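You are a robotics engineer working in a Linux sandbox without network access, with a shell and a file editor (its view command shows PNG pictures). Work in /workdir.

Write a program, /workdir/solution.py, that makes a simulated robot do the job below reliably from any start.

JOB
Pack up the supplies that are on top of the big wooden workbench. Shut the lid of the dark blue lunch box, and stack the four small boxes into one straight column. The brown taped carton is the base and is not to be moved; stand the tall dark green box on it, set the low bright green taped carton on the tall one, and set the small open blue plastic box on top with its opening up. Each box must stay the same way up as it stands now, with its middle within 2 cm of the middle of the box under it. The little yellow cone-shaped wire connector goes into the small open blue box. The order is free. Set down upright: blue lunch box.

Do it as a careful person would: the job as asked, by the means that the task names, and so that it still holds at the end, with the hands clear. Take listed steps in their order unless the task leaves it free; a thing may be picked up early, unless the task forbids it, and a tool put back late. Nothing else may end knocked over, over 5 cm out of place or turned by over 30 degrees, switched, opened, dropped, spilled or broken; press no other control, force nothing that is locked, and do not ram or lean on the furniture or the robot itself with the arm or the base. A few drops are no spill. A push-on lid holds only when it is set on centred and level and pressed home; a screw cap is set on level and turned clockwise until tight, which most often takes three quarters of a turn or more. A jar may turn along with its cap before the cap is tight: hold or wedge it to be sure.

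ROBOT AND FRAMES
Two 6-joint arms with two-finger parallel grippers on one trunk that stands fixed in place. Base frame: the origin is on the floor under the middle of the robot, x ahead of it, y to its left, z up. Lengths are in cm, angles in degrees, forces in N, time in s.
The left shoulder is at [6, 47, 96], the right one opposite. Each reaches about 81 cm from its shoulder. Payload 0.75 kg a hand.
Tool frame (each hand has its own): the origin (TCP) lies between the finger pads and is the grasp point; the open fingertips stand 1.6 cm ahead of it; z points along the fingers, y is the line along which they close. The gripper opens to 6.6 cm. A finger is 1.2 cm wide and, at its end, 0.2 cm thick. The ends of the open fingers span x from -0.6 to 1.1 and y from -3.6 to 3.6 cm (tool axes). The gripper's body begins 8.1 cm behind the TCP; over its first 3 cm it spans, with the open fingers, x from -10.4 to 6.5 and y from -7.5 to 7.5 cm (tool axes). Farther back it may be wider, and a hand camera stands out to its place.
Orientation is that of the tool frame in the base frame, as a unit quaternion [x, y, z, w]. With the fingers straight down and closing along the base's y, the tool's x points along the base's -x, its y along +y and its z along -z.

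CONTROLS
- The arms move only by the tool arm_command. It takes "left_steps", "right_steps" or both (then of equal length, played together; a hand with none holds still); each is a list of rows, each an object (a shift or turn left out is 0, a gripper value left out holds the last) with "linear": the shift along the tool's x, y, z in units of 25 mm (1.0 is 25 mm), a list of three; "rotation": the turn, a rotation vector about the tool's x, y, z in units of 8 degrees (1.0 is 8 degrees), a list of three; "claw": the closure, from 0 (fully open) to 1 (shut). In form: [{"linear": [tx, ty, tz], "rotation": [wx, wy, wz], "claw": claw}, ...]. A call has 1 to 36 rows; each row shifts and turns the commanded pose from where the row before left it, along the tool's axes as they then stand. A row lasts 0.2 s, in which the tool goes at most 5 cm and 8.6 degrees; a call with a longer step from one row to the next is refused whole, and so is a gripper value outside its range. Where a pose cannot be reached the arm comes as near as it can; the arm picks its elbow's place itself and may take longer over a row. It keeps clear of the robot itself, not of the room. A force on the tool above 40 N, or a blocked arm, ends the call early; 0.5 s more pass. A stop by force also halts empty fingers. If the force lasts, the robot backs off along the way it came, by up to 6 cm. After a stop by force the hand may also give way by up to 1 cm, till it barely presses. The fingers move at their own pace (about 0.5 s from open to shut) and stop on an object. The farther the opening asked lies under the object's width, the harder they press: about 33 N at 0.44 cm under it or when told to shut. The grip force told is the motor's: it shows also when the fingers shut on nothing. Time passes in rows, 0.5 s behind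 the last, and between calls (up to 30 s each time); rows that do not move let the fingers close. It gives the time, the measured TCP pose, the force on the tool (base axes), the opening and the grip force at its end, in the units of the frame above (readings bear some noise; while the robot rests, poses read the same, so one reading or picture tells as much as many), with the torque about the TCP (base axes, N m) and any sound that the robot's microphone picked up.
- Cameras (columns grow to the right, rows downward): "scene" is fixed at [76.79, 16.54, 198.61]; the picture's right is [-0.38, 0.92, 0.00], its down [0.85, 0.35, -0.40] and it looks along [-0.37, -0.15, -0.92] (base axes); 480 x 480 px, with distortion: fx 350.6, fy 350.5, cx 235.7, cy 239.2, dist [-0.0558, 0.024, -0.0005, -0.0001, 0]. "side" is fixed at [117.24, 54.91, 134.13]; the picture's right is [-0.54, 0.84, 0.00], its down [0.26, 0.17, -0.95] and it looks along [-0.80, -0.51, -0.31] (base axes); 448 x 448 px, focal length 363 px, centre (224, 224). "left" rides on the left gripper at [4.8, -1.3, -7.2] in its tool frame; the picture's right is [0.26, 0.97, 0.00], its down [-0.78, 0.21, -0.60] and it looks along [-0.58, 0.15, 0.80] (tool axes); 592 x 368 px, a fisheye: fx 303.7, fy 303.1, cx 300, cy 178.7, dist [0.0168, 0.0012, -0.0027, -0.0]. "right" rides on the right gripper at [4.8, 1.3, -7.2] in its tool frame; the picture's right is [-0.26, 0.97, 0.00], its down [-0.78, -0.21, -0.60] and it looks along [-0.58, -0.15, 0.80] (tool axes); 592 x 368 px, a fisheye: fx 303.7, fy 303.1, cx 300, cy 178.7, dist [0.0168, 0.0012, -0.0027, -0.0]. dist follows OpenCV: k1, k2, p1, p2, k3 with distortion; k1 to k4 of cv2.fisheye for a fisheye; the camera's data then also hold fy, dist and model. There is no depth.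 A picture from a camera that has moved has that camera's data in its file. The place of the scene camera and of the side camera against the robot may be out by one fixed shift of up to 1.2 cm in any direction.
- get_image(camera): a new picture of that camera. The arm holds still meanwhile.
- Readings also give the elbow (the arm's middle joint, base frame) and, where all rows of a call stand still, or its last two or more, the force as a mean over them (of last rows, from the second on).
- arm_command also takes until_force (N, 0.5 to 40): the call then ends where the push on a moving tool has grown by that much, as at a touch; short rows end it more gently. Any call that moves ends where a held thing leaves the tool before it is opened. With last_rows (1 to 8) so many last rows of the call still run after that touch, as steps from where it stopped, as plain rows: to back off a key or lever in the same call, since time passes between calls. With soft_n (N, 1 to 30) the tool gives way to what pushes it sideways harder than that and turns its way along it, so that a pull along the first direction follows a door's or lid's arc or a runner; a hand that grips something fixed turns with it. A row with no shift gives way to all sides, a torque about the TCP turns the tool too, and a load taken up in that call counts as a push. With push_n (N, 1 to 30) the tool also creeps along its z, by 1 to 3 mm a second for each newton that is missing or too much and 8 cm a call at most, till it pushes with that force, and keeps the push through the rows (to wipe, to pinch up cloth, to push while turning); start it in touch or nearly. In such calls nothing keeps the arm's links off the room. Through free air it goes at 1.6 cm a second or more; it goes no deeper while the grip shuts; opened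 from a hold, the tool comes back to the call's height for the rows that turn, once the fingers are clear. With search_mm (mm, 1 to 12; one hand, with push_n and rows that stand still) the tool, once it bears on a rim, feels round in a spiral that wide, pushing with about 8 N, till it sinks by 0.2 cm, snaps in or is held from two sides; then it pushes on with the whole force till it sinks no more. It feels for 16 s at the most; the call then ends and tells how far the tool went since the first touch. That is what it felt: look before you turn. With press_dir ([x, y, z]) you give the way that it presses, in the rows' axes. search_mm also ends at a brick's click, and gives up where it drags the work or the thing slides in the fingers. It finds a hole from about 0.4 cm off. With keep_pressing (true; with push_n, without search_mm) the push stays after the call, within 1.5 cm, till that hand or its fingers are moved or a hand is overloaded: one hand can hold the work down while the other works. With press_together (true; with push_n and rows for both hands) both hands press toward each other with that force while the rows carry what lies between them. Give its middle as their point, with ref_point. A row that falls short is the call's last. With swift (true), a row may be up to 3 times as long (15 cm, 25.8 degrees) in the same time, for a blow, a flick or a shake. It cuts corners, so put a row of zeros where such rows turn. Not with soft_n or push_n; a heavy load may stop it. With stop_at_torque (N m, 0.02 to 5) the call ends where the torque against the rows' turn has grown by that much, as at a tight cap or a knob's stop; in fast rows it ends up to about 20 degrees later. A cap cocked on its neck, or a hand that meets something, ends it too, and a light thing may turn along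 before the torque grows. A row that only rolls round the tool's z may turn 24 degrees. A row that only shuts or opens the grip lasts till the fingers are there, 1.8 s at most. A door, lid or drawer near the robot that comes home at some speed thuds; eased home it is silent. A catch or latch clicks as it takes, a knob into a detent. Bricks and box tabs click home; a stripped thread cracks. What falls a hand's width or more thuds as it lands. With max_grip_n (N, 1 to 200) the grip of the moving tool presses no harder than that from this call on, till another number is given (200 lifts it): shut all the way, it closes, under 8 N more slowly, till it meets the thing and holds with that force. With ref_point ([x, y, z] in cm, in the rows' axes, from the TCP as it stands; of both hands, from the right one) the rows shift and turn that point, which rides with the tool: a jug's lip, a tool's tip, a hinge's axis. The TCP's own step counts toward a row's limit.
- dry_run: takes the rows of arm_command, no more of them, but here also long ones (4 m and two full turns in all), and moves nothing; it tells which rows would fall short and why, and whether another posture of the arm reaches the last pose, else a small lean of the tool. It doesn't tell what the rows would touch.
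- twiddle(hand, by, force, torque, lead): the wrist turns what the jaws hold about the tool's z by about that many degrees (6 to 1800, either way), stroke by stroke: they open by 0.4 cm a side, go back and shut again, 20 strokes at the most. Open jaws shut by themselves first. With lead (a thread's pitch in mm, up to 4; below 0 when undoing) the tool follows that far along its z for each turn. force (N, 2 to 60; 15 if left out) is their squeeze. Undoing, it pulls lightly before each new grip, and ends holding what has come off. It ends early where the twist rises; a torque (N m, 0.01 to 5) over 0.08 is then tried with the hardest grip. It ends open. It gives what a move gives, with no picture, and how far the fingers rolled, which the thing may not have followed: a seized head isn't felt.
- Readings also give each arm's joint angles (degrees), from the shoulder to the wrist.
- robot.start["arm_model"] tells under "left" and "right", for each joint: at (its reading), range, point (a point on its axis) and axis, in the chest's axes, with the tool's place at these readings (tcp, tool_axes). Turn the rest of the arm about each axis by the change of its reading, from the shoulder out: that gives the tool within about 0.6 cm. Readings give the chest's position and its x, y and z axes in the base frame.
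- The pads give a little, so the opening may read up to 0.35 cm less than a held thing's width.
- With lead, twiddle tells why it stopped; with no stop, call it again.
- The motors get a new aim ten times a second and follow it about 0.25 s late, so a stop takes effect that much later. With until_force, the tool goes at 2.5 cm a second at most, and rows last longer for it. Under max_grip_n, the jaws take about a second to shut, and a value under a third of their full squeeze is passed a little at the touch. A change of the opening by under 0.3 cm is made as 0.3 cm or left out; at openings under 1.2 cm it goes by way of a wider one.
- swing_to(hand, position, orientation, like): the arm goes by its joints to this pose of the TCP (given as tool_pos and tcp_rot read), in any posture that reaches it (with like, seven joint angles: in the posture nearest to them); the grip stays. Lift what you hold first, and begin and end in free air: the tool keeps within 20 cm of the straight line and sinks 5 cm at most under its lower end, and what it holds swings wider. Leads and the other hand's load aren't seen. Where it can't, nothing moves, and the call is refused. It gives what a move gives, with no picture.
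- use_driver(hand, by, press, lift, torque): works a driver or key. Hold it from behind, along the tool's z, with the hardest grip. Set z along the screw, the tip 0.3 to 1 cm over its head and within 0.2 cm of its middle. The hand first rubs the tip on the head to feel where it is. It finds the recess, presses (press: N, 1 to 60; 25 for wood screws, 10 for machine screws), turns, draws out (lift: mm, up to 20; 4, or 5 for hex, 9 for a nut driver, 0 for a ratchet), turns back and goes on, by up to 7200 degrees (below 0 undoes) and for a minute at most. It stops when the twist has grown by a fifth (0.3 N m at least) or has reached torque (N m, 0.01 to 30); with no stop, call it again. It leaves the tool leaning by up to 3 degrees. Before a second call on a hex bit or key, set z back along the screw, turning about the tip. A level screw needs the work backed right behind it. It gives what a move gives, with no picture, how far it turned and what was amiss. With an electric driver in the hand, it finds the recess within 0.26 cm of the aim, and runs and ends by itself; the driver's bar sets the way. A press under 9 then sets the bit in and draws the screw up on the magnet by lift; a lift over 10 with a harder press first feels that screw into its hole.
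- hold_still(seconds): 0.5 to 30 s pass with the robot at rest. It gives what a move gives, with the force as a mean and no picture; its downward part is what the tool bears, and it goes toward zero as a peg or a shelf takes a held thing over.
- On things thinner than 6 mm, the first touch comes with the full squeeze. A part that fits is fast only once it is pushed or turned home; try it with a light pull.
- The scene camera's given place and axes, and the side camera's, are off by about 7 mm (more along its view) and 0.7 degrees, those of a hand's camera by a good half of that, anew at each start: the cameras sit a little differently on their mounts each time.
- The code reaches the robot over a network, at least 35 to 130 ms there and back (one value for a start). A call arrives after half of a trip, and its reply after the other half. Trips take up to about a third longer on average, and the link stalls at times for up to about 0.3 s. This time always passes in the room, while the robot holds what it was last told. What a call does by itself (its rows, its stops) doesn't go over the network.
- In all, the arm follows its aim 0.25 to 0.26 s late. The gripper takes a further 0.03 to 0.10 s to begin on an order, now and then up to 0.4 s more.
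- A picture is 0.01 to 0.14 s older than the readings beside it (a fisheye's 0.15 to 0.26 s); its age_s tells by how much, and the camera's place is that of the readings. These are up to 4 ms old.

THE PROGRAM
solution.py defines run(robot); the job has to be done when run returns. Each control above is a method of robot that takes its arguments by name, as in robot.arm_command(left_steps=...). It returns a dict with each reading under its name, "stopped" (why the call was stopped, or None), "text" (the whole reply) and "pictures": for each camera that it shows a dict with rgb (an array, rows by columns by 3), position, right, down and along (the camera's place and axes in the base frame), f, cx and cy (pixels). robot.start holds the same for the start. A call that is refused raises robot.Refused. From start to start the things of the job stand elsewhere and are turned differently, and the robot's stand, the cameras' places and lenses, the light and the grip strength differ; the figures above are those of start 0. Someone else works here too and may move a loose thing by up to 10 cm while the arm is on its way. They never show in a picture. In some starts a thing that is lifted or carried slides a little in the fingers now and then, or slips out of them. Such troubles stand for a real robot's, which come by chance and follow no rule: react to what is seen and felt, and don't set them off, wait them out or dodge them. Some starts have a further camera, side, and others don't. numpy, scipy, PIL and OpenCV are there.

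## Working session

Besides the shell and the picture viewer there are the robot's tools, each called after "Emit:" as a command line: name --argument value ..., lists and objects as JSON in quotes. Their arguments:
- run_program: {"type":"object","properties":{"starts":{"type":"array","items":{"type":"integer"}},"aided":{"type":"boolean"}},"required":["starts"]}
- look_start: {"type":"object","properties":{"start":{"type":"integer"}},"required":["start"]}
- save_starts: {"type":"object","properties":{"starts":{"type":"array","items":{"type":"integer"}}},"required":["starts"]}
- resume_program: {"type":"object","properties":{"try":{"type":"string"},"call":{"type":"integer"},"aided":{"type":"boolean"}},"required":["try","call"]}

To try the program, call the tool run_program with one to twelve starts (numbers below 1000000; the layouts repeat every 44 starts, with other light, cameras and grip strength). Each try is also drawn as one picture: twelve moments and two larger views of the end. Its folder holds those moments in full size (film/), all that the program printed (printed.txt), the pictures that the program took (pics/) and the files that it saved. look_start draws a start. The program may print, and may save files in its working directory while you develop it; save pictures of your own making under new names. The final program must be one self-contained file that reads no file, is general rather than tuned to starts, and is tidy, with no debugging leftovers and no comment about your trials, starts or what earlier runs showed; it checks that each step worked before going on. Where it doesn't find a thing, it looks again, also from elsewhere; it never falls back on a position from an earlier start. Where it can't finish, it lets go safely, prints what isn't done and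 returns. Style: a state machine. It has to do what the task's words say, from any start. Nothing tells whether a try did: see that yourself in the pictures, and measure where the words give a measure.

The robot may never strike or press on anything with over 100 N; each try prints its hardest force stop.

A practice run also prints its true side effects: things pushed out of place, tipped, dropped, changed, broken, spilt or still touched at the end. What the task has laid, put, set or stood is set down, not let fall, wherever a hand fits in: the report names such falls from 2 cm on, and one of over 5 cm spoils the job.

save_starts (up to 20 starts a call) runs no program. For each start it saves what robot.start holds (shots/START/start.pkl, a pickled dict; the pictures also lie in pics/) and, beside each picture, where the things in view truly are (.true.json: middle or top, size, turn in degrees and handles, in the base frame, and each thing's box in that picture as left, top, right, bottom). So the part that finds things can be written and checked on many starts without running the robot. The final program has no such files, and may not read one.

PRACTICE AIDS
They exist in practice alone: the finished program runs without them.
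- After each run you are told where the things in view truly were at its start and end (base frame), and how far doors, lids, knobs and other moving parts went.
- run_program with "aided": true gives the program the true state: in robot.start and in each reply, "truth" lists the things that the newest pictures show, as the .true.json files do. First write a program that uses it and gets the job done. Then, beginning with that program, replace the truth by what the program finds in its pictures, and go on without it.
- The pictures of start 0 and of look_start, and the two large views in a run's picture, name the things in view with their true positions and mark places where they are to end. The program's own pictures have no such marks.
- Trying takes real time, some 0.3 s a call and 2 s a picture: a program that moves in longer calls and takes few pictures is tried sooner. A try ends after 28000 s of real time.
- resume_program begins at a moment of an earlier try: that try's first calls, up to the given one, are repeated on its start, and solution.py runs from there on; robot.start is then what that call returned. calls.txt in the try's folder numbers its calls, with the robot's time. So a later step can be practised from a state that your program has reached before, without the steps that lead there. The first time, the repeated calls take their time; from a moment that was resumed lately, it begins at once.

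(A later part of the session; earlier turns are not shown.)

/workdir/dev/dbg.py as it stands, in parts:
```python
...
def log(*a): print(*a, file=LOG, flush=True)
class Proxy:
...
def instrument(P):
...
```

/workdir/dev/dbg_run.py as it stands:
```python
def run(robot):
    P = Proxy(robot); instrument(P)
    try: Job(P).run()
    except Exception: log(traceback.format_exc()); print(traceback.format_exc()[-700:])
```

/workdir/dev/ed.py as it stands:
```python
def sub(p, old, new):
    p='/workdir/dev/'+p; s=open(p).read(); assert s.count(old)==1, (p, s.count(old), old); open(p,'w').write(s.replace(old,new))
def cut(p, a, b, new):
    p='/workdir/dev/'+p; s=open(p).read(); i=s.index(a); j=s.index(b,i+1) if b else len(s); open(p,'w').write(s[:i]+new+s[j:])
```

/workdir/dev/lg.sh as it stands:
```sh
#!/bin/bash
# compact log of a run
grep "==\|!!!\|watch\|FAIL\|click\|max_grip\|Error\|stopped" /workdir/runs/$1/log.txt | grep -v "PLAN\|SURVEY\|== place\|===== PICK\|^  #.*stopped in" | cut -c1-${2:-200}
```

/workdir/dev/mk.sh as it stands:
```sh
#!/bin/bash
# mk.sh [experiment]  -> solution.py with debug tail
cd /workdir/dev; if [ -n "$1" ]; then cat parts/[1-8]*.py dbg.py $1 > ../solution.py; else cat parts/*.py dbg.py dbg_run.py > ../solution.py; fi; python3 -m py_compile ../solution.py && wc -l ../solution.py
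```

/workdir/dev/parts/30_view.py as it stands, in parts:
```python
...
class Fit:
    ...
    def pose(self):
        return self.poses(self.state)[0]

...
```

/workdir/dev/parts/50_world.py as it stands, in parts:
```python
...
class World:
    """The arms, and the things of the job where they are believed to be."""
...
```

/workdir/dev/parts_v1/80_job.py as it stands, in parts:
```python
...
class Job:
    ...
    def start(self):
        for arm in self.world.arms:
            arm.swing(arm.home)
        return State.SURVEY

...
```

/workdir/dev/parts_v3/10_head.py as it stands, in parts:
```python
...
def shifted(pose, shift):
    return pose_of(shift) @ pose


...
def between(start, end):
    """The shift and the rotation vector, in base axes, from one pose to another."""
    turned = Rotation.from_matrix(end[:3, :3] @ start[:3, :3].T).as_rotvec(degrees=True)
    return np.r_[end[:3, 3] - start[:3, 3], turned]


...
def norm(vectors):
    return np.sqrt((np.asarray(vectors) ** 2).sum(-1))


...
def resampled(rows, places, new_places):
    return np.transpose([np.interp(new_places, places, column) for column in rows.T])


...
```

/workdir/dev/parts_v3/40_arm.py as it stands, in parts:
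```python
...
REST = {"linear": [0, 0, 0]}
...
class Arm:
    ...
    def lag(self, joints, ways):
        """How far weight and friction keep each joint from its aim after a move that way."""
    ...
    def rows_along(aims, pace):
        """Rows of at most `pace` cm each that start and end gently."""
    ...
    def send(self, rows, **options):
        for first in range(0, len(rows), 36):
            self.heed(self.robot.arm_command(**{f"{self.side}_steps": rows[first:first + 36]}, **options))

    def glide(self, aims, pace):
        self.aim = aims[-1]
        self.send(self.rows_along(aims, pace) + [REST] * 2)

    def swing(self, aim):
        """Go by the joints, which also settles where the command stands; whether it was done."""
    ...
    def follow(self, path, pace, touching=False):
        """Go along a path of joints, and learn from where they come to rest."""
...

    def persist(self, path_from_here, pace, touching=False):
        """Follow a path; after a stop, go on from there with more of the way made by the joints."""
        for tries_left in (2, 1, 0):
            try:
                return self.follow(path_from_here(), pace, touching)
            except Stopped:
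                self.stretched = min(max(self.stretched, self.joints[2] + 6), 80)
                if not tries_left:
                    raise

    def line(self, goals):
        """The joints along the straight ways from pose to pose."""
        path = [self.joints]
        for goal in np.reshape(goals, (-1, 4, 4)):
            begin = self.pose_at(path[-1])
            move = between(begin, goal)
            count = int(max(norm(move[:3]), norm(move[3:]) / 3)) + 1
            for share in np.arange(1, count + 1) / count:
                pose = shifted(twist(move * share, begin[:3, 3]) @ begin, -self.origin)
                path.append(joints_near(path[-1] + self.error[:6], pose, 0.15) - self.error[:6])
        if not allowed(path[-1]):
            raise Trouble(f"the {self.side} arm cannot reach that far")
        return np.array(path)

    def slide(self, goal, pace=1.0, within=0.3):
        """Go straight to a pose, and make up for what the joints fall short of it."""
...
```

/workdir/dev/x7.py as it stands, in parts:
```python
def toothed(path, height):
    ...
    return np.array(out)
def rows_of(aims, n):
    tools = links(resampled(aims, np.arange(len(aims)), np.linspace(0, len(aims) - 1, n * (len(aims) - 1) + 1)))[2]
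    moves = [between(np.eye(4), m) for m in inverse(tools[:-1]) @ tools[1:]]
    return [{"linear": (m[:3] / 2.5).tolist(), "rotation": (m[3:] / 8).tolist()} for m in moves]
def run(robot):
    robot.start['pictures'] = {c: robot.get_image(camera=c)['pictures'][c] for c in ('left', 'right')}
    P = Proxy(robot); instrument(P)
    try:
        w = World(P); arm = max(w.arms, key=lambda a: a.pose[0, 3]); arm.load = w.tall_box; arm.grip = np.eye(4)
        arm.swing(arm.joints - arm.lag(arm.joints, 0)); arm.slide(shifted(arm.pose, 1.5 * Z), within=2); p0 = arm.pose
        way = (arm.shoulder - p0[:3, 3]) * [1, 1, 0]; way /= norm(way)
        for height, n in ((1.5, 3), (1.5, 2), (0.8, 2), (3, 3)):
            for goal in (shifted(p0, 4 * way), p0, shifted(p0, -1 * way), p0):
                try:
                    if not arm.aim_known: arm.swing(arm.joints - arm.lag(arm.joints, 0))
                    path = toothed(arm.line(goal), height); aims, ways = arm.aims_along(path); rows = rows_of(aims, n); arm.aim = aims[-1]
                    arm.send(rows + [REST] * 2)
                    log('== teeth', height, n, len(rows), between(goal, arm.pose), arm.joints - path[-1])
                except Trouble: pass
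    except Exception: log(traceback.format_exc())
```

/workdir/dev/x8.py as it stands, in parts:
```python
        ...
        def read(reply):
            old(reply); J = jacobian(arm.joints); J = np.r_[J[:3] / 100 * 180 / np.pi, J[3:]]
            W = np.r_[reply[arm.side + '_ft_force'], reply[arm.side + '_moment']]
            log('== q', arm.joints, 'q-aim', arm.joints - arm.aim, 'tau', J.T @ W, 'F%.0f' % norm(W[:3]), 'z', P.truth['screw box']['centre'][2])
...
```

```bash
cd /workdir/dev; python3 - <<'E'
s=open('x7.py').read()
s=s[:s.index('def rows_of')]+'''def run(robot):
    robot.start['pictures'] = {c: robot.get_image(camera=c)['pictures'][c] for c in ('left', 'right')}
    P = Proxy(robot); instrument(P)
    try:
        w = World(P); arm = max(w.arms, key=lambda a: a.pose[0, 3]); arm.load = w.tall_box; arm.grip = np.eye(4)
        arm.swing(arm.joints - arm.lag(arm.joints, 0)); arm.slide(shifted(arm.pose, 5 * Z), within=2); p0 = arm.pose
        way = (arm.shoulder - p0[:3, 3]) * [1, 1, 0]; way /= norm(way)
        for height, pace in ((1.5, 2), (3, 3), (1.5, 3.5)):
            for goal in (shifted(p0, 4 * way), p0, shifted(p0, -0.7 * way), p0):
                try:
                    if not arm.aim_known: arm.swing(arm.joints - arm.lag(arm.joints, 0))
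                    path = toothed(arm.line(goal), height); rows = []
                    for a, b in zip(path[:-1], path[1:]):
                        ways = np.sign(b - a); aims = np.array([arm.aim, a - arm.lag(a, ways), b - arm.lag(b, ways)]); arm.aim = aims[-1]
                        rows += arm.rows_along(aims, pace)
                    arm.send(rows + [REST] * 2)
                    miss = arm.joints - path[-1]; arm.extra_lag += 0.6 * np.clip(miss, -0.8, 0.8) * [ways > 0, ways < 0]
                    log('== teeth', height, pace, len(rows), between(goal, arm.pose), miss)
                except Trouble: pass
    except Exception: log(traceback.format_exc())
'''
open('x7.py','w').write(s)
E
./mk.sh x7.py
```

```text
2154 ../solution.py
```

Emit:
resume_program --try "023_start41" --call 317 --aided true

```text
start 41: the program ran to its end; ended at 674 s after 20 calls; force stops 4, the hardest at 40 N; side effects: screw box is still touched; picture: runs/026_start41/film.png
truly, at the start (base frame, cm): lunch box lid middle [47.8, -34.0, 101.0], turned to 105.0 degrees (shut 0.0, open 105.0); screw box middle [69.0, -10.6, 97.5], turned 0.0 degrees; box of cabinet screws middle [56.7, 15.6, 93.0], turned 82.0 degrees; box of brads middle [67.6, 17.8, 92.0], turned 0.0 degrees; wall box middle [57.5, 32.5, 93.5], turned 0.0 degrees; wire connector middle [70.5, 31.0, 91.2], turned -103.0 degrees; lunch box middle [59.0, -34.0, 92.1], turned 90.0 degrees
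truly, at the end (base frame, cm): lunch box lid middle [58.9, -34.0, 96.7], turned to -0.0 degrees (shut 0.0, open 105.0); screw box middle [56.7, -0.8, 101.4], turned -1.0 degrees; box of cabinet screws middle [56.7, 15.6, 93.0], turned 82.0 degrees; box of brads middle [68.5, 22.2, 92.0], turned -32.0 degrees; wall box middle [56.8, 38.5, 93.5], turned 15.0 degrees; wire connector middle [87.0, 7.1, 97.3], turned -90.0 degrees; junction box middle [87.0, 4.5, 93.1], turned -90.0 degrees; lunch box middle [58.6, -34.0, 92.2], turned 90.0 degrees; drilled drawer front middle [86.0, -17.0, 90.9], turned -90.0 degrees; drywall patch middle [87.0, 22.0, 90.6], turned -85.0 degrees
truly, parts that move: lunch box lid turns from 0 (shut) to 105 (open) degrees: 105 at the start, -0 to 105 on the way, -0 at the end
```

```bash
cd /workdir/dev; grep -v "^!!!" ../runs/026_start41/log.txt | cut -c1-170
```

```text
  #1 t617 l swing_to [ 54.29  -1.31 102.99] q [ 59  47  53 -83  55  91] F [  8 -13  -4] w 5.86 22.0   
  #2 t620 l 12 [ 54.33  -1.51 106.06] q [ 59  46  47 -76  57  81] F [  8 -12 -17] w 5.86 21.8   
    follow miss [ 0.04 -0.2  -1.93  0.91  1.7   0.17] dq [-0.03  1.36  0.02 -1.14  0.21  0.28] moved [ 0.  -1.6 -6.5 -5.3  1.3  9.5]
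  #3 t624 l 36 [ 53.94  -1.42 104.84] q [ 59  46  48 -76  57  83] F [-7 13 -4] w 5.86 22.2  stopped in row 19 (left hand): the force on the tool passed its limit at 40 N 
  #4 t625 l swing_to [ 53.9   -1.42 104.7 ] q [ 59  46  48 -75  57  83] F [  6 -10  -5] w 5.86 22.1   
  #5 t630 l 21 [ 54.35  -1.39 106.05] q [ 59  46  47 -76  57  81] F [ 0 -1  2] w 5.86 22.0   
== teeth 1.5 2 19 [ 0.02  0.12 -0.01 -0.25  0.39 -0.03] [ 0.12 -0.3   0.32 -0.49 -0.13  0.05]
  #6 t637 l 32 [ 54.89  -1.77 105.56] q [ 58  49  43 -74  57  79] F [-13  21  -5] w 5.86 21.3   
== teeth 1.5 2 30 [ 0.07  0.24 -0.5   0.22  0.66  0.3 ] [ 0.12  0.21  0.02 -0.78  0.54  0.43]
  #7 t642 l 23 [ 54.38  -1.88 103.97] q [ 59  48  46 -75  57  80] F [ 14 -25  -1] w 5.86 22.1   
== teeth 1.5 2 21 [ 0.05 -0.37 -2.09  1.12  1.55  0.06] [-0.07  1.77 -0.24 -0.71 -0.1   0.1 ]
  #8 t645 l 36 [ 54.07  -1.86 103.41] q [ 59  48  47 -75  57  81] F [-4  8 -2] w 5.86 21.7  stopped in row 12 (left hand): the force on the tool passed its limit at 40 N 
  #9 t646 l swing_to [ 54.06  -1.87 103.38] q [ 59  48  47 -75  57  82] F [ 10 -18  -6] w 5.86 22.1   
  #10 t649 l 12 [ 54.38  -1.79 104.4 ] q [ 59  48  46 -75  57  81] F [-7 12 -4] w 5.86 22.4  stopped in row 12 (left hand): the force on the tool passed its limit at 40 N
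  #11 t650 l swing_to [ 54.36  -1.79 104.35] q [ 59  48  46 -75  57  80] F [ -5  11 -10] w 5.86 21.8   
  #12 t654 l 18 [ 54.83  -1.87 106.56] q [ 59  48  43 -75  57  79] F [-10  15  -4] w 5.86 21.9   
== teeth 3 3 16 [ 0.01  0.14  0.5  -0.32 -0.3  -0.08] [ 0.07 -0.53  0.21  0.07 -0.07 -0.03]
  #13 t657 l 12 [ 54.4   -1.83 104.64] q [ 59  48  46 -76  57  81] F [ 13 -20  -1] w 5.86 21.7   
== teeth 3 3 10 [ 0.07 -0.32 -1.42  0.62  0.69  0.08] [-0.07  1.36 -0.19  0.07 -0.15 -0.49]
  #14 t661 l 36 [ 54.23  -1.79 104.28] q [ 59  48  46 -76  57  81] F [-7 11 -4] w 5.86 22.0  stopped in row 15 (left hand): the force on the tool passed its limit at 40 N
  #15 t662 l swing_to [ 54.21  -1.79 104.23] q [ 59  48  46 -75  57  81] F [-4  8 -9] w 5.86 21.7   
  #16 t666 l 17 [ 54.47  -1.62 104.63] q [ 59  48  46 -76  57  80] F [ 10 -16  -4] w 5.86 21.6   
== teeth 1.5 3.5 15 [ 0.14 -0.11 -1.43  1.19  0.79  0.09] [ 0.06  1.22 -0.08 -0.22  0.07  0.31]
  #17 t670 l 18 [ 54.58  -1.87 106.81] q [ 59  48  44 -75  57  80] F [-1  2 -1] w 5.86 22.1   
== teeth 1.5 3.5 16 [-0.24  0.14  0.75 -1.24 -0.23 -0.09] [-0.11 -1.18  0.91  0.03 -0.08 -0.98]
  #18 t674 l 18 [ 54.37  -1.68 105.51] q [ 59  47  46 -76  57  81] F [ 13 -19  -1] w 5.86 22.0   
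== teeth 1.5 3.5 16 [ 0.04 -0.17 -0.55  0.35  0.1   0.13] [-0.07  0.7  -0.26  0.28  0.02 -0.23]
```

```bash
cd /workdir/dev; cat > x7.py <<'E'
def arched(path, height, over):
    rise = np.r_[0, np.cumsum(np.abs(np.diff(path[:, 1:3], axis=0)) @ [0.65, 0.4])]
    feet = resampled(path, rise, np.linspace(0, rise[-1], int(rise[-1] / height) + 2))
    out = [feet[0]]
    for p, q in zip(feet[:-1], feet[1:]):
        apex = (p + q) / 2; apex[1:3] = np.minimum(p, q)[1:3] - over
        out += [apex, q]
    return np.array(out)
def run(robot):
    robot.start['pictures'] = {c: robot.get_image(camera=c)['pictures'][c] for c in ('left', 'right')}
    P = Proxy(robot); instrument(P)
    try:
        w = World(P); arm = max(w.arms, key=lambda a: a.pose[0, 3]); arm.load = w.tall_box; arm.grip = np.eye(4)
        arm.swing(arm.joints - arm.lag(arm.joints, 0)); arm.slide(shifted(arm.pose, 5 * Z), within=2); p0 = arm.pose
        way = (arm.shoulder - p0[:3, 3]) * [1, 1, 0]; way /= norm(way)
        for height, pace, over in ((6, 1.5, 1), (6, 3, 1), (4, 2, 1.5)):
            for goal in (shifted(p0, 4 * way), p0, shifted(p0, -0.7 * way), p0):
                try:
                    if not arm.aim_known: arm.swing(arm.joints - arm.lag(arm.joints, 0))
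                    path = arched(arm.line(goal), height, over)
                    for b in path[1:]:
                        a = arm.joints; ways = np.sign(b - a); aims = np.array([arm.aim, a - arm.lag(a, ways), b - arm.lag(b, ways)])
                        arm.glide(aims, pace)
                        miss = arm.joints - b; arm.extra_lag += 0.6 * np.clip(miss, -0.8, 0.8) * [ways > 0, ways < 0]
                    log('== teeth', height, pace, between(goal, arm.pose), miss)
                except Trouble: pass
    except Exception: log(traceback.format_exc())
E
./mk.sh x7.py
```

```text
2149 ../solution.py
```

Emit:
resume_program --try "023_start41" --call 317 --aided true

```text
start 41: the program ran to its end; ended at 656 s after 30 calls; force stops 11, the hardest at 40 N; side effects: screw box is still touched; screw box does not stay where it was left; picture: runs/027_start41/film.png
truly, at the start (base frame, cm): lunch box lid middle [47.8, -34.0, 101.0], turned to 105.0 degrees (shut 0.0, open 105.0); screw box middle [69.0, -10.6, 97.5], turned 0.0 degrees; box of cabinet screws middle [56.7, 15.6, 93.0], turned 82.0 degrees; box of brads middle [67.6, 17.8, 92.0], turned 0.0 degrees; wall box middle [57.5, 32.5, 93.5], turned 0.0 degrees; wire connector middle [70.5, 31.0, 91.2], turned -103.0 degrees; lunch box middle [59.0, -34.0, 92.1], turned 90.0 degrees
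truly, at the end (base frame, cm): lunch box lid middle [58.9, -34.0, 96.7], turned to -0.0 degrees (shut 0.0, open 105.0); screw box middle [56.6, -1.4, 105.6], turned -2.0 degrees; box of cabinet screws middle [56.7, 15.6, 93.0], turned 82.0 degrees; box of brads middle [68.5, 22.2, 92.0], turned -32.0 degrees; wall box middle [56.8, 38.5, 93.5], turned 15.0 degrees; wire connector middle [87.0, 7.1, 97.3], turned -90.0 degrees; junction box middle [87.0, 4.5, 93.1], turned -90.0 degrees; lunch box middle [58.6, -34.0, 92.2], turned 90.0 degrees; drilled drawer front middle [86.0, -17.0, 90.9], turned -90.0 degrees; drywall patch middle [87.0, 22.0, 90.6], turned -85.0 degrees
truly, parts that move: lunch box lid turns from 0 (shut) to 105 (open) degrees: 105 at the start, -0 to 105 on the way, -0 at the end
```

```bash
cd /workdir/dev; grep -v "^!!!" ../runs/027_start41/log.txt | cut -c1-170
```

```text
  #1 t617 l swing_to [ 54.3   -1.32 103.05] q [ 59  47  53 -83  55  91] F [  9 -16  -4] w 5.86 22.0   
  #2 t620 l 12 [ 54.37  -1.52 106.02] q [ 59  47  46 -76  57  81] F [  8 -12 -17] w 5.86 21.8   
    follow miss [ 0.07 -0.2  -2.03  1.    1.71  0.27] dq [-0.03  1.54 -0.12 -1.12  0.32  0.3 ] moved [ 0.  -1.6 -6.5 -5.3  1.3  9.5]
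  #3 t622 l 8 [ 54.41  -1.64 106.64] q [ 59  47  46 -76  57  81] F [  9 -14 -15] w 5.86 22.2   
    follow miss [ 0.11 -0.32 -1.41  0.4   1.23 -0.12] dq [ 0.01  1.31 -0.56 -1.01 -0.11  0.31] moved [ 0.  -1.4 -0.2  0.9 -0.1  0. ]
  #4 t624 l 9 [ 54.21  -1.89 107.08] q [ 59  46  45 -76  57  81] F [-2  4 -2] w 5.86 22.3  stopped in row 7 (left hand): the force on the tool passed its limit at 40 N (t
  #5 t625 l swing_to [ 54.14  -1.9  106.84] q [ 59  46  45 -75  57  81] F [ 2 -1 -9] w 5.86 21.8   
  #6 t627 l 7 [ 54.45  -1.64 107.77] q [ 59  46  44 -75  57  80] F [ 10 -15 -14] w 5.86 21.9   
  #7 t629 l 9 [ 54.24  -1.68 106.91] q [ 59  46  46 -76  57  81] F [ 3 -6  3] w 5.86 21.9   
== teeth 6 1.5 [-0.17 -0.04  0.27 -0.39  0.02  0.11] [-0.17 -0.2  -0.12 -0.15  0.26 -0.08]
  #8 t632 l 11 [ 54.51  -1.9  109.92] q [ 59  46  41 -75  57  80] F [ 18 -33 -12] w 5.86 21.7   
  #9 t633 l 11 [ 54.5   -1.89 109.82] q [ 59  46  41 -74  57  80] F [-3  7 -3] w 5.86 21.5  stopped in row 3 (left hand): the force on the tool passed its limit at 40 N (
  #10 t634 l swing_to [ 54.49  -1.89 109.77] q [ 59  46  41 -74  57  80] F [ 18 -31   0] w 5.86 22.4   
  #11 t636 l 8 [ 54.45  -1.89 109.6 ] q [ 59  46  41 -73  57  80] F [-3  9 -3] w 5.86 22.2  stopped in row 5 (left hand): the force on the tool passed its limit at 40 N (
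  #12 t637 l swing_to [ 54.44  -1.92 109.54] q [ 59  46  41 -73  57  80] F [ 15 -27  -1] w 5.86 21.5   
  #13 t638 l 8 [ 54.4   -1.93 109.51] q [ 59  46  41 -73  57  80] F [-2  5 -3] w 5.86 22.3  stopped in row 4 (left hand): the force on the tool passed its limit at 40 N (
  #14 t639 l swing_to [ 54.4   -1.93 109.47] q [ 59  46  41 -73  57  80] F [  9 -17  -4] w 5.86 22.2   
  #15 t640 l 6 [ 54.34  -1.94 109.32] q [ 59  46  41 -72  57  80] F [-2  5 -3] w 5.86 21.4  stopped in row 4 (left hand): the force on the tool passed its limit at 40 N (
  #16 t641 l swing_to [ 54.33  -1.94 109.18] q [ 59  46  41 -72  57  80] F [  8 -13  -6] w 5.86 21.7   
  #17 t643 l 6 [ 54.61  -1.69 110.07] q [ 58  46  40 -73  57  79] F [ 17 -25 -16] w 5.86 22.0   
  #18 t644 l 8 [ 54.6   -1.66 109.99] q [ 58  46  40 -73  57  79] F [-6 12 -5] w 5.86 21.5  stopped in row 2 (left hand): the force on the tool passed its limit at 40 N (
  #19 t645 l swing_to [ 54.59  -1.67 109.97] q [ 58  46  40 -73  57  79] F [  0   2 -11] w 5.86 22.0   
  #20 t646 l 6 [ 54.54  -1.7  109.84] q [ 58  46  40 -72  57  79] F [-4 10 -4] w 5.86 21.6  stopped in row 3 (left hand): the force on the tool passed its limit at 40 N (
  #21 t647 l swing_to [ 54.53  -1.7  109.83] q [ 58  46  40 -72  57  79] F [ 2 -3 -9] w 5.86 21.4   
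  #22 t648 l 9 [ 54.45  -1.73 109.86] q [ 58  46  40 -72  57  79] F [-3  8 -4] w 5.86 21.0  stopped in row 5 (left hand): the force on the tool passed its limit at 40 N (
  #23 t649 l swing_to [ 54.4   -1.74 109.82] q [ 59  46  40 -72  57  79] F [ 15 -28  -2] w 5.86 21.5   
  #24 t651 l 8 [ 54.39  -1.77 109.71] q [ 59  46  40 -71  57  79] F [-3  6 -2] w 5.86 21.6  stopped in row 3 (left hand): the force on the tool passed its limit at 40 N (
  #25 t652 l swing_to [ 54.4   -1.77 109.61] q [ 59  46  41 -71  57  80] F [ 13 -20  -4] w 5.86 21.9   
  #26 t653 l 8 [ 54.34  -1.77 109.56] q [ 59  46  40 -70  57  79] F [-1  4 -2] w 5.86 21.7  stopped in row 4 (left hand): the force on the tool passed its limit at 40 N (
  #27 t654 l swing_to [ 54.31  -1.76 109.45] q [ 59  46  41 -70  57  79] F [  6 -10  -8] w 5.86 21.6   
  #28 t656 l 8 [ 54.32  -1.73 109.61] q [ 59  46  40 -70  57  79] F [-5 10 -3] w 5.86 22.1  stopped in row 5 (left hand): the force on the tool passed its limit at 40 N (
```

```bash
cd /workdir/dev; python3 c3.py 0 22 > p0.txt & python3 c3.py 22 44 > p1.txt; wait; cat p0.txt p1.txt | cut -c1-330
```

```text
 0 L0.1 Wl p70 tip1.7 c4.9 | Tr p12 u0.0 q114>60 c0.0 | Bl p32 u0.0 q57>63@[50  0]+0 | Br p28 u3.6 q71>51 c3.7 | Ol p24 u0.0 q116>92@[47  9]-90 | Or p12 u3.9 q70>57 c1.4 7s
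 1 L0.1 Tr p12 u0.0 q58>79 c0.3 | Bl p28 u2.4 q120>61 c3.0 | Wl p40 tip1.7 c5.1 | Ol p24 u1.3 q120>63 c0.3 2s
 2 L0.1 Ol p40 u0.0 q94>123@[48 42]-45 | Wl p70 tip1.7 c4.3 | Tr p16 u0.0 q90>64 c0.4 | Bl p32 u0.0 q81>61 c1.6 | Ol p24 u1.3 q131>62 c0.1 20s
 3 L0.1 Wl p90 tip1.7 c4.0 | Tr p12 u0.0 q81>71 c0.0 | Bl p28 u2.4 q79>44 c4.0 | Ol p12 u3.9 q126>57 c1.4 1s
 4 L0.1 Wl p40 tip3.2 c9.7 | Tr p24 u0.0 q58>92 c0.1 | Bl p32 u0.0 q60>64@[51  6]+15 | Br p28 u0.0 q54>78 c1.4 | Ol p28 u0.0 q94>65@[51  6]+15 | Or p24 u1.3 q60>75 c0.1 19s
 5 L0.2 Ol p40 u0.0 q90>99@[57 45]+45 | Wl p70 tip1.7 c4.5 | PULL press2.8 yaw-60 c6.9 Bl p30 u2.0 q54>63@[69 16]+0 | PULL press0.0 yaw-22 c1.8 Bl p55 u3.7 q50>63@[69 23]+0 | Tr p12 u1.1 q63>53 c1.2 | Bl p32 u0.0 q71>59 c1.9 | Ol p24 u1.3 q106>62 c0.1 36s
 6 L0.2 Wl p70 tip1.7 c4.6 | Tr p20 u0.0 q125>73 c0.0 | Br p28 u1.2 q48>56 c2.1 | Ol p28 u0.0 q111>78@[47  0]-90 | Or p24 u1.3 q82>61 c0.4 5s
 7 L0.1 Wl p70 tip1.7 c4.6 | Tr p12 u0.0 q93>62 c0.0 | Bl p28 u3.6 q112>46 c4.6 | Ol p12 u3.9 q130>53 c1.8 1s
 8 L0.0 Wl p40 tip2.2 c7.2 | Tr p16 u0.0 q106>67 c0.3 | Bl p28 u1.2 q92>57 c1.9 | Ol p12 u1.3 q111>62 c0.5 14s
 9 L0.1 Ol p24 u0.0 q98>122@[53 39]-45 | Wl p70 tip1.7 c4.2 | Tr p12 u1.1 q88>56 c0.6 | Bl p28 u3.6 q107>43 c5.4 | Ol p12 u3.9 q129>50 c2.1 11s
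10 L0.2 Ol p40 u0.0 q83>97@[62 45]-30 | Wl p90 tip1.7 c4.9 | Tr p12 u1.1 q89>54 c1.0 | Bl p28 u3.6 q94>47 c4.4 | Ol p12 u3.9 q115>54 c1.6 5s
11 L0.2 Wl p90 tip1.7 c3.7 | Tr p12 u2.2 q90>49 c1.7 | Bl p32 u2.4 q93>58 c3.4 | Ol p24 u1.3 q124>62 c0.3 3s
12 L0.2 Wl p80 tip2.2 c6.0 | Tr p12 u1.1 q53>60 c1.0 | Bl p28 u3.6 q106>46 c4.7 | Ol p12 u3.9 q119>53 c1.8 1s
13 L0.0 Wl p90 tip1.7 c4.3 | Tr p12 u1.1 q76>59 c0.5 | Bl p32 u2.4 q88>53 c4.2 | Ol p12 u1.3 q119>59 c0.6 3s
14 L0.1 Wl p70 tip1.7 c4.6 | Tr p12 u0.0 q75>58 c0.1 | Bl p32 u0.0 q100>88@[46  6]-90 | Br p28 u3.6 q74>46 c4.2 | Ol p28 u0.0 q121>89@[46  6]-90 | Or p12 u3.9 q80>53 c1.8 6s
15 L0.2 Wl p40 tip1.7 c4.5 | Tr p28 u0.0 q86>67 c0.0 | Bl p32 u0.0 q66>89@[46  6]-90 | Br p28 u1.2 q69>59 c1.4 | Ol p40 u0.0 q127>65@[46 -3]-90 | Or p16 u1.3 q90>59 c0.5 10s
16 L0.2 Wl p40 tip1.7 c4.7 | Tr p12 u0.0 q115>57 c0.1 | Bl p28 u1.2 q54>56@[56  6]+15 | Br p28 u3.6 q56>42 c5.2 | Ol p24 u1.3 q127>57@[56  6]+15 | Or p12 u3.9 q64>50 c2.2 4s
17 L0.2 Tr p12 u0.0 q99>65 c0.1 | Bl p60 u2.4 q82>59@[49  3]-90 | Wl p70 tip1.7 c4.9 | Br p28 u1.2 q67>52 c2.1 | Ol p24 u0.0 q114>62@[52  0]+0 | Or p12 u2.6 q71>62 c0.7 12s
18 L0.0 Wl p80 tip1.7 c4.3 | Tl p12 u0.0 q74>65 c0.1 | Bl p80 u2.4 q53>104@[49 42]-45 | Bl p28 u0.0 q128>57 c1.7 | Ol p16 u1.3 q130>62 c0.4 3s
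19 L0.2 Wl p60 tip3.2 c10.2 | Tr p12 u0.0 q114>62 c0.1 | Br p28 u3.6 q40>54 c5.5 | Ol p28 u0.0 q90>74@[48  0]-90 | Or p12 u3.9 q86>59 c1.2 17s
20 L0.1 Wl p70 tip1.7 c5.3 | Bl p60 u1.2 q47>86@[57 24]+0 | Tr p12 u0.0 q69>67 c0.0 | Bl p28 u0.0 q106>58 c1.8 | Ol p16 u1.3 q121>62 c0.3 12s
21 L0.2 Wl p50 tip1.7 c9.6 | Tr p20 u0.0 q83>75 c0.0 | Br p28 u1.2 q57>59 c1.5 | Ol p24 u0.0 q113>61@[52  0]+0 | Or p16 u1.3 q66>60 c0.4 13s
22 L0.2 Wl p40 tip2.2 c5.9 | Tr p12 u0.0 q61>61 c0.5 | Bl p32 u0.0 q90>59@[54 12]+30 | Br p28 u3.6 q50>47 c4.5 | Ol p24 u0.0 q108>69@[54  9]+15 | Or p12 u3.9 q55>54 c1.8 4s
23 L0.2 Ol p40 u0.0 q64>65@[51 18]+45 | Wl p90 tip2.2 c4.9 | Tr p12 u0.0 q111>60 c0.1 | Br p28 u3.6 q35>48 c7.1 | Or p12 u3.9 q54>55 c1.8 15s
24 L0.1 Wl p90 tip1.7 c3.6 | Tr p24 u0.0 q80>66 c0.0 | Bl p28 u3.6 q108>68 c7.2 | Ol p32 u0.0 q133>61 c0.8 23s
25 L0.1 Wl p70 tip1.7 c4.3 | Tr p12 u0.0 q60>62 c0.0 | Bl p32 u0.0 q108>62 c1.7 | Ol p32 u1.3 q138>58 c1.0 1s
26 L0.1 Wl p80 tip1.7 c4.3 | Tr p12 u0.0 q70>58 c0.6 | Bl p28 u3.6 q85>39 c6.6 | Ol p12 u3.9 q124>48 c2.7 1s
27 L0.1 Tr p12 u0.0 q102>86 c0.0 | Bl p28 u0.0 q98>58 c1.9 | Wl p40 tip1.7 c4.6 | Ol p20 u1.3 q136>61 c1.0 2s
28 L0.1 Wl p90 tip1.7 c3.5 | Bl p60 u-2.4 q41>74@[54 18]+0 | Tr p12 u0.0 q108>67 c0.2 | Bl p28 u0.0 q102>58 c1.7 | Ol p20 u1.3 q129>62 c0.4 15s
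29 L0.1 Wl p70 tip1.7 c4.3 | Bl p70 u-3.6 q53>88@[51 30]+0 | Tr p12 u3.4 q61>51 c2.5 | Bl p32 u0.0 q124>61 c1.6 | Ol p36 u1.3 q134>64 c0.9 19s
30 L0.1 Wl p90 tip1.7 c3.5 | Tr p12 u2.2 q73>47 c2.4 | Bl p28 u3.6 q113>50 c4.1 | Ol p50 u0.0 q124>73@[48  6]-90 | Ol p12 u3.9 q95>56 c1.4 4s
31 L0.2 Wl p70 tip1.7 c4.2 | Tr p12 u0.0 q112>62 c0.1 | Bl p32 u0.0 q70>62@[52  6]+15 | Br p28 u1.2 q56>59 c1.9 | Ol p28 u0.0 q120>73@[52  9]+15 | Or p16 u2.6 q54>63 c0.7 6s
32 L0.2 Wl p80 tip1.7 c4.3 | Tr p16 u0.0 q90>61 c0.3 | Bl p36 u0.0 q112>66@[50  6]+15 | Br p28 u0.0 q58>61 c1.6 | Ol p28 u0.0 q114>68@[50  6]+15 | Or p24 u1.3 q64>62 c0.2 7s
33 L0.1 Tr p12 u0.0 q89>65 c0.4 | Bl p28 u3.6 q98>43 c5.3 | Wl p40 tip1.7 c4.9 | Ol p12 u3.9 q133>51 c2.1 2s
34 L0.1 Wl p90 tip1.7 c4.3 | Tr p16 u0.0 q83>62@[52  0]+90 | Tl p12 u0.0 q64>57 c0.7 | Bl p28 u3.6 q108>41 c5.5 | Ol p12 u3.9 q129>49 c2.4 2s
35 L0.2 Ol p50 u0.0 q74>70@[49 18]+45 | Tr p12 u0.0 q79>62 c0.2 | Br p28 u1.2 q58>50 c2.3 | Wl p50 tip1.7 c5.5 | Or p12 u2.6 q54>61 c1.0 18s
36 L0.1 Wl p90 tip2.2 c4.8 | PULL press0.0 yaw-30 c2.4 Bl p40 u3.3 q85>95@[60 16]+0 | Tr p12 u0.0 q72>63 c0.3 | Bl p28 u1.2 q95>49 c3.1 | Ol p12 u2.6 q121>60 c0.8 12s
37 L0.2 Wl p70 tip4.2 c11.7 | Tr p12 u0.0 q81>60 c0.1 | Bl p32 u1.2 q76>50@[57  6]+15 | Br p28 u3.6 q52>46 c4.5 | Ol p24 u1.3 q97>54@[57  6]+15 | Or p12 u3.9 q61>53 c1.8 7s
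38 L0.1 Wl p90 tip2.2 c6.2 | Tl p12 u1.1 q51>61 c0.7 | Bl p28 u0.0 q105>60 c1.6 | Ol p24 u1.3 q106>62 c0.3 1s
39 L0.2 Wl p70 tip1.7 c4.3 | Tr p12 u0.0 q86>87 c0.0 | Bl p28 u1.2 q53>59@[50  3]+15 | Br p32 u0.0 q66>59 c1.2 | Ol p32 u0.0 q126>66@[50  6]+15 | Or p24 u1.3 q64>64 c0.1 10s
40 L0.2 Wl p90 tip1.7 c3.9 | Tr p24 u0.0 q75>64 c0.0 | Bl p32 u1.2 q69>52@[55  0]+0 | Br p28 u1.2 q55>50 c2.0 | Ol p24 u0.0 q115>57@[55  6]+15 | Or p12 u2.6 q61>61 c0.8 5s
41 L0.2 Tr p12 u1.1 q53>53@[57  0]+0 | Ol p28 u0.0 q115>116@[57 39]+15 | Wl p40 tip1.7 c5.0 | PULL press0.0 yaw-22 c5.3 Bl p65 u4.0 q44>58@[68 24]+0 | PULL press0.0 yaw0 c1.9 Bl p65 u3.9 q54>47@[71 27]-30 | Ol p28 u0.0 q116>104@[57 45]+45 | Tl p12 u1.1 q53>82 c0.7 | Bl p36 u0.0 q53>56 c1.9 | Ol p24 u0.0 q105>64 c0.1 38s
42 L0.1 Wl p60 tip1.7 c4.9 | Tr p12 u0.0 q66>66@[50  0]+0 | Tl p12 u0.0 q66>60 c0.3 | Bl p28 u1.2 q111>54 c2.0 | Ol p20 u2.6 q136>58 c1.1 3s
43 L0.0 Wl p90 tip1.7 c4.2 | Tr p12 u1.1 q53>72 c1.0 | Bl p28 u1.2 q88>54 c2.0 | Ol p12 u1.3 q124>59 c0.6 1s
```

```bash
cd /workdir/dev; cat > x7.py <<'E'
def hop(arm, b, over):
    a = arm.joints; s = np.sign(b[1] - a[1]); e = np.eye(6)
    apex = (a + b) / 2; apex[1:3] = np.minimum(a, b)[1:3] - [0, over]
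    for k, p in enumerate((apex, b)):
        ways = np.sign(p - arm.joints); moves = (k == 0) == (s < 0)
        ways[1] = s * moves
        arm.swing(p - arm.lag(p, ways))
        miss = arm.joints - p; arm.extra_lag += 0.6 * np.clip(miss, -0.8, 0.8) * [ways > 0, ways < 0]
        if moves:
            ways[1] = 0; arm.swing(p - arm.lag(p, ways) + 0.3 * s * e[2])
    return miss
def run(robot):
    robot.start['pictures'] = {c: robot.get_image(camera=c)['pictures'][c] for c in ('left', 'right')}
    P = Proxy(robot); instrument(P)
    try:
        w = World(P); arm = max(w.arms, key=lambda a: a.pose[0, 3]); arm.load = w.tall_box; arm.grip = np.eye(4)
        arm.swing(arm.joints - arm.lag(arm.joints, 0)); arm.slide(shifted(arm.pose, 5 * Z), within=2); p0 = arm.pose
        way = (arm.shoulder - p0[:3, 3]) * [1, 1, 0]; way /= norm(way)
        for over in (1.5, 3):
            for goal in (shifted(p0, 4 * way), p0, shifted(p0, -0.7 * way), p0, shifted(p0, 4 * way), p0):
                try:
                    if not arm.aim_known: arm.swing(arm.joints - arm.lag(arm.joints, 0))
                    miss = hop(arm, arm.line(goal)[-1], over)
                    log('== hop', over, between(goal, arm.pose), miss)
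                except Trouble: pass
    except Exception: log(traceback.format_exc())
E
./mk.sh x7.py
```

```text
2148 ../solution.py
```

Emit:
resume_program --try "023_start41" --call 317 --aided true

```text
start 41: the program ran to its end; ended at 650 s after 34 calls; force stops 7, the hardest at 40 N; side effects: screw box is still touched; screw box does not stay where it was left; picture: runs/028_start41/film.png
truly, at the start (base frame, cm): lunch box lid middle [47.8, -34.0, 101.0], turned to 105.0 degrees (shut 0.0, open 105.0); screw box middle [69.0, -10.6, 97.5], turned 0.0 degrees; box of cabinet screws middle [56.7, 15.6, 93.0], turned 82.0 degrees; box of brads middle [67.6, 17.8, 92.0], turned 0.0 degrees; wall box middle [57.5, 32.5, 93.5], turned 0.0 degrees; wire connector middle [70.5, 31.0, 91.2], turned -103.0 degrees; lunch box middle [59.0, -34.0, 92.1], turned 90.0 degrees
truly, at the end (base frame, cm): lunch box lid middle [58.9, -34.0, 96.7], turned to -0.0 degrees (shut 0.0, open 105.0); screw box middle [57.2, -2.1, 104.1], turned -2.0 degrees; box of cabinet screws middle [56.7, 15.6, 93.0], turned 82.0 degrees; box of brads middle [68.5, 22.2, 92.0], turned -32.0 degrees; wall box middle [56.8, 38.5, 93.5], turned 15.0 degrees; wire connector middle [87.0, 7.1, 97.3], turned -90.0 degrees; junction box middle [87.0, 4.5, 93.1], turned -90.0 degrees; lunch box middle [58.6, -34.0, 92.2], turned 90.0 degrees; drilled drawer front middle [86.0, -17.0, 90.9], turned -90.0 degrees; drywall patch middle [87.0, 22.0, 90.6], turned -85.0 degrees
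truly, parts that move: lunch box lid turns from 0 (shut) to 105 (open) degrees: 105 at the start, -0 to 105 on the way, -0 at the end
```

```bash
cd /workdir/dev; grep -v "^!!!" ../runs/028_start41/log.txt | cut -c1-150
```

```text
  #1 t617 l swing_to [ 54.29  -1.31 102.99] q [ 59  47  53 -83  55  91] F [  8 -13  -4] w 5.86 22.0   
  #2 t620 l 12 [ 54.33  -1.51 106.06] q [ 59  46  47 -76  57  81] F [  8 -12 -17] w 5.86 21.8   
    follow miss [ 0.04 -0.2  -1.93  0.91  1.7   0.17] dq [-0.03  1.36  0.02 -1.14  0.21  0.28] moved [ 0.  -1.6 -6.5 -5.3  1.3  9.5]
  #3 t621 l swing_to [ 54.12  -1.71 105.99] q [ 59  46  47 -76  57  83] F [-1  3 -5] w 5.86 22.2  stopped (left hand): the force on the tool passed it
  #4 t622 l swing_to [ 54.17  -1.63 105.86] q [ 59  46  47 -76  57  83] F [  8 -12  -5] w 5.86 22.1   
  #5 t623 l swing_to [ 54.41  -1.55 107.24] q [ 59  46  45 -76  57  81] F [ -9  14 -11] w 5.86 21.8   
  #6 t624 l swing_to [ 54.31  -1.52 106.  ] q [ 59  46  47 -76  57  81] F [ 4 -8  3] w 5.86 22.0   
  #7 t624 l swing_to [ 54.2   -1.56 105.76] q [ 59  46  47 -76  57  81] F [  7 -12  -3] w 5.86 21.5   
== hop 1.5 [-0.13 -0.05 -0.3   0.11  0.34 -0.14] [ 0.02 -0.02 -0.14 -0.64 -0.   -0.2 ]
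  #8 t625 l swing_to [ 54.53  -1.8  109.41] q [ 59  47  42 -75  57  80] F [ -8  13 -12] w 5.86 21.7   
  #9 t626 l swing_to [ 54.87  -1.89 106.38] q [ 58  48  43 -75  57  79] F [ 2 -5  2] w 5.86 22.0   
  #10 t627 l swing_to [ 54.88  -1.88 106.19] q [ 58  48  43 -75  57  79] F [ 5 -9 -2] w 5.86 21.8   
== hop 1.5 [ 0.06  0.13  0.13  0.07 -0.1  -0.32] [ 0.11 -0.3  -0.06 -0.3  -0.02 -0.  ]
  #11 t628 l swing_to [ 54.73  -2.15 107.34] q [ 59  48  42 -76  57  79] F [ 12 -17 -15] w 5.86 21.9   
  #12 t630 l swing_to [ 54.71  -2.12 107.41] q [ 59  48  42 -76  57  80] F [ 12 -19 -10] w 5.86 21.8   
  #13 t631 l swing_to [ 54.55  -1.94 106.56] q [ 59  48  44 -75  57  80] F [-16  27  -8] w 5.86 21.6  stopped (left hand): the force on the tool passe
  #14 t632 l swing_to [ 54.54  -1.94 106.68] q [ 59  48  43 -75  57  80] F [  9 -14  -2] w 5.86 22.0   
  #15 t633 l swing_to [ 54.35  -2.08 106.47] q [ 59  48  44 -76  57  82] F [-11  20  -8] w 5.86 21.6  stopped (left hand): the force on the tool passe
  #16 t634 l swing_to [ 54.41  -2.04 106.43] q [ 59  48  44 -76  57  83] F [  8 -14  -4] w 5.86 22.1   
  #17 t634 l swing_to [ 54.52  -2.07 107.24] q [ 59  48  43 -76  57  82] F [ 12 -21 -16] w 5.86 22.3   
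  #18 t635 l swing_to [ 54.62  -2.02 107.63] q [ 59  48  43 -77  57  82] F [  2  -5 -14] w 5.86 21.5   
  #19 t636 l swing_to [ 54.36  -1.58 105.01] q [ 59  47  47 -76  57  82] F [ 19 -34  -6] w 5.86 22.0   
== hop 1.5 [ 0.03 -0.07 -1.05 -0.03  0.6   0.15] [ 0.01  0.59  0.53  0.   -0.15 -0.97]
  #20 t638 l swing_to [ 54.2   -1.79 105.43] q [ 59  47  47 -77  57  84] F [-1  1 -4] w 5.86 22.1  stopped (left hand): the force on the tool passed i
  #21 t638 l swing_to [ 54.21  -1.77 105.31] q [ 59  47  47 -77  57  84] F [  7 -10  -6] w 5.86 21.8   
  #22 t639 l swing_to [ 54.4   -1.96 107.12] q [ 59  47  44 -76  57  82] F [ 12 -20 -18] w 5.88 22.4   
  #23 t640 l swing_to [ 54.49  -1.92 107.91] q [ 59  47  43 -76  57  82] F [  7 -12  -9] w 5.86 21.9   
  #24 t641 l swing_to [ 54.4   -1.6  105.65] q [ 59  47  47 -77  57  81] F [ 20 -34  -4] w 5.86 21.7   
== hop 3 [ 0.07 -0.09 -0.41  0.25 -0.22 -0.05] [-0.    0.49 -0.07  0.39 -0.05 -0.24]
  #25 t642 l swing_to [ 54.71  -1.94 110.03] q [ 59  47  40 -75  57  80] F [ -2   4 -13] w 5.86 21.9   
  #26 t643 l swing_to [ 54.87  -2.04 106.38] q [ 59  49  42 -75  57  79] F [ 2 -3  2] w 5.86 22.0   
  #27 t644 l swing_to [ 54.86  -1.98 105.92] q [ 59  49  43 -75  57  79] F [ 15 -22  -3] w 5.86 21.8   
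== hop 3 [ 0.04  0.03 -0.14  0.14 -0.09 -0.17] [ 0.03  0.1  -0.73 -0.3   0.07  0.14]
  #28 t645 l swing_to [ 54.9   -2.15 107.36] q [ 59  49  41 -75  57  80] F [ 5 -6  1] w 5.86 22.0  stopped (left hand): the force on the tool passed i
  #29 t646 l swing_to [ 54.88  -2.18 107.24] q [ 59  49  41 -75  57  80] F [ 11 -18  -5] w 5.86 21.2   
  #30 t647 l swing_to [ 54.64  -2.37 107.  ] q [ 59  49  42 -76  57  83] F [ -4   8 -10] w 5.86 21.3  stopped (left hand): the force on the tool passe
  #31 t648 l swing_to [ 54.7   -2.34 107.13] q [ 59  49  42 -76  57  83] F [ 15 -24  -4] w 5.86 21.7   
  #32 t650 l swing_to [ 54.72  -2.43 108.83] q [ 59  49  39 -76  57  82] F [ 6 -8  1] w 5.86 22.1  stopped (left hand): the force on the tool passed i
```

```bash
cd /workdir/dev; python3 - <<'E'
from ed import *
cut('parts/40_arm.py','    def persist(','    def line','''    def persist(self, path_from_here, pace, touching=False):
        """Follow a path and go on after a stop, the more often if it may be due to friction."""
        for tries in itertools.count(1):
            try:
                return self.follow(path_from_here(), pace, touching)
            except Stopped:
                self.stretched = min(max(self.stretched, self.joints[2] + 6), 80)
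                if tries >= (12 if self.joints[2] < 66 else 3):
                    raise

''')
E
./lg.sh 023_start5 170 | grep -v watch | head -70; grep "survey" ../runs/023_start5/log.txt | tail -5
```

```text
===== ALIGN cpu 3
===== LID cpu 4
  #20 t38 r 2 [ 30.82 -51.45 121.91] q [-10 -25  85   0 100   0] F [ 7 -1  5] w 0.0 25.4 {'max_grip_n': 10}  
  #26 t61 r 6 [ 61.5  -34.07  99.39] q [15 26 70 -5 59 18] F [ 5  2 10] w 0.0 25.9   ['heard: click']
    == touched at -0.4 above goal (3.5,)
== left open blue box pitch 40 [-0.   0.   0.7] gate 9.0 (array([58.54, 45.  , 93.5 ]), -45) None
  #42 t102 l 2 [66.91 42.54 94.44] q [  5  26  89 -14  15  16] F [-2  0  4] w 5.62 12.5 {'max_grip_n': 15}  
===== SET_ASIDE cpu 17
    == touched at -3.1 above goal (7,)
== left wire connector pitch 70 [-0.02  0.01  0.85] gate 5.0 None None
    sight left wire connector FAIL err [-0.67 -0.1  -0.07 -0.48 -0.97  0.78  2.16  1.29  0.08] rel [-1.87  1.18  6.76] truth [68.3, 25.6, 91.2] yaw 39.0 tilt 0
!!!! the wire connector does not show in front of the fingers
===== RECOVER cpu 27
===== ALIGN cpu 28
== left wire connector pitch 40 [-0.5   0.    0.71] gate 5.0 None None
  #88 t229 l 2 [67.94 25.64 92.04] q [ 24  38  74 -41  26  53] F [-16   7   2] w 1.29 8.2 {'max_grip_n': 10}  
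===== STOW cpu 48
    == spilt False count 58 truth [55.1, 45.4, 91.0] yaw -67.0 tilt 97 truth [56.4, 44.6, 93.5] yaw -44.0 tilt 0
===== PULL cpu 62
== left bright green carton pitch 30 [-1.95  3.8   1.66] gate 4.8 (array([71.79, 16.16, 92.  ]), -2) None
== right tall dark green box pitch 12 [-1.12  0.    3.5 ] gate 6.8 (array([ 59.48,   7.92, 103.5 ]), 58) brown carton
  #161 t362 r 2 [ 57.52  -4.13 100.5 ] q [ 53  42  64 -86  50 104] F [-13 -13   0] w 5.81 21.8 {'max_grip_n': 25}  
===== STACK cpu 71
  #199 t413 r swing_to [ 59.24   4.86 107.66] q [  39   48   40 -129  -28  152] F [-7 -2 -1] w 5.81 21.7  stopped (right hand): the force on the tool passed its limit at 
!!!! the right arm stopped: stopped (right hand): the force on the tool passed its limit at 40 N (the readings are from after the stop); the commanded pose is now the mea
  #205 t418 r swing_to [ 58.05   5.65 107.41] q [  40   45   45 -129  -24  140] F [-14  -9  -3] w 5.81 21.5  stopped (right hand): the force on the tool passed its limit 
!!!! the right arm stopped: stopped (right hand): the force on the tool passed its limit at 40 N (the readings are from after the stop); the commanded pose is now the mea
  #210 t422 r swing_to [ 57.2    6.27 107.16] q [  42   44   48 -129  -20  133] F [-9 -5 -2] w 5.81 21.6  stopped (right hand): the force on the tool passed its limit at 
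!!!! the right arm stopped: stopped (right hand): the force on the tool passed its limit at 40 N (the readings are from after the stop); the commanded pose is now the mea
===== RECOVER cpu 77
  #219 t435 r swing_to [ 57.19   5.85 108.02] q [  42   44   46 -134  -23  138] F [-20 -15  -4] w 5.81 21.3  stopped (right hand): the force on the tool passed its limit 
!!!! the right arm stopped: stopped (right hand): the force on the tool passed its limit at 40 N (the readings are from after the stop); the commanded pose is now the mea
  #222 t438 r swing_to [ 57.15   5.6  107.09] q [  41   43   48 -133  -23  136] F [-21 -15  -5] w 5.81 21.3  stopped (right hand): the force on the tool passed its limit 
!!!! the right arm stopped: stopped (right hand): the force on the tool passed its limit at 40 N (the readings are from after the stop); the commanded pose is now the mea
  #225 t442 r swing_to [ 56.54   4.43 107.13] q [  41   40   54 -129  -23  130] F [-9 -6 -3] w 5.81 20.6  stopped (right hand): the force on the tool passed its limit at 
!!!! the right arm stopped: stopped (right hand): the force on the tool passed its limit at 40 N (the readings are from after the stop); the commanded pose is now the mea
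===== RECOVER cpu 78
    == touched at -3.4 above goal (7,)
===== ALIGN cpu 79
== right tall dark green box pitch 12 [-1.12  0.    3.5 ] gate 6.8 (array([ 59.48,   7.93, 103.5 ]), 50) brown carton
  #269 t536 r 2 [ 57.66  -4.17 100.79] q [ 53  42  65 -86  49 104] F [-12 -12   2] w 5.78 21.7 {'max_grip_n': 25}  
===== STACK cpu 87
    == touched at 0.2 above goal ()
!!!! no arm can take the bright green carton to the column
===== RECOVER cpu 101
===== ALIGN cpu 102
!!!! no arm can take the bright green carton to the column
===== RECOVER cpu 106
===== ALIGN cpu 106
!!!! no arm can take the bright green carton to the column
===== RECOVER cpu 111
===== ALIGN cpu 111
!!!! no arm can take the bright green carton to the column
===== RECOVER cpu 115
===== ALIGN cpu 116
!!!! no arm can take the bright green carton to the column
===== RECOVER cpu 119
===== ALIGN cpu 120
!!!! no arm can take the bright green carton to the column
===== RECOVER cpu 125
===== ALIGN cpu 125
!!!! no arm can take the bright green carton to the column
===== RECOVER cpu 129
===== ALIGN cpu 129
!!!! no arm can take the bright green carton to the column
===== RECOVER cpu 133
===== ALIGN cpu 133
!!!! no arm can take the bright green carton to the column
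===== RECOVER cpu 138
===== ALIGN cpu 138
    survey lunch box (array([ 60.52, -33.92,  92.15]), 0) truth [59.1, -34.0, 92.2] yaw 90.0 tilt 0
    survey brown carton (array([59.48,  7.92, 93.  ]), 111) truth [57.4, 7.9, 93.0] yaw 112.0 tilt 0
    survey tall dark green box (array([ 59.51,   7.73, 103.5 ]), 50) truth [57.4, 7.5, 103.5] yaw 51.0 tilt 0
    survey bright green carton (array([70.53, 13.83, 92.  ]), -30) truth [68.2, 14.0, 92.0] yaw -31.0 tilt 0
    survey open blue box (array([58.81, 45.09, 93.5 ]), -44) truth [56.4, 44.6, 93.5] yaw -44.0 tilt 0
```

```bash
cd /workdir/dev; ls ../runs/023_start5/pics | grep scene | tr '\n' ' '
```

```text
000_scene.json 000_scene.png 013_scene.json 013_scene.png 028_scene.json 028_scene.png 039_scene.json 039_scene.png 071_scene.json 071_scene.png 088_scene.json 088_scene.png 149_scene.json 149_scene.png 150_scene.json 150_scene.png 176_scene.json 176_scene.png 177_scene.json 177_scene.png 286_scene.json 286_scene.png 371_scene.json 371_scene.png 372_scene.json 372_scene.png 381_scene.json 381_scene.png 390_scene.json 390_scene.png 399_scene.json 399_scene.png 408_scene.json 408_scene.png 417_scene.json 417_scene.png 426_scene.json 426_scene.png 435_scene.json 435_scene.png 452_scene.json 452_scene.png 466_scene.json 466_scene.png 475_scene.json 475_scene.png 
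```

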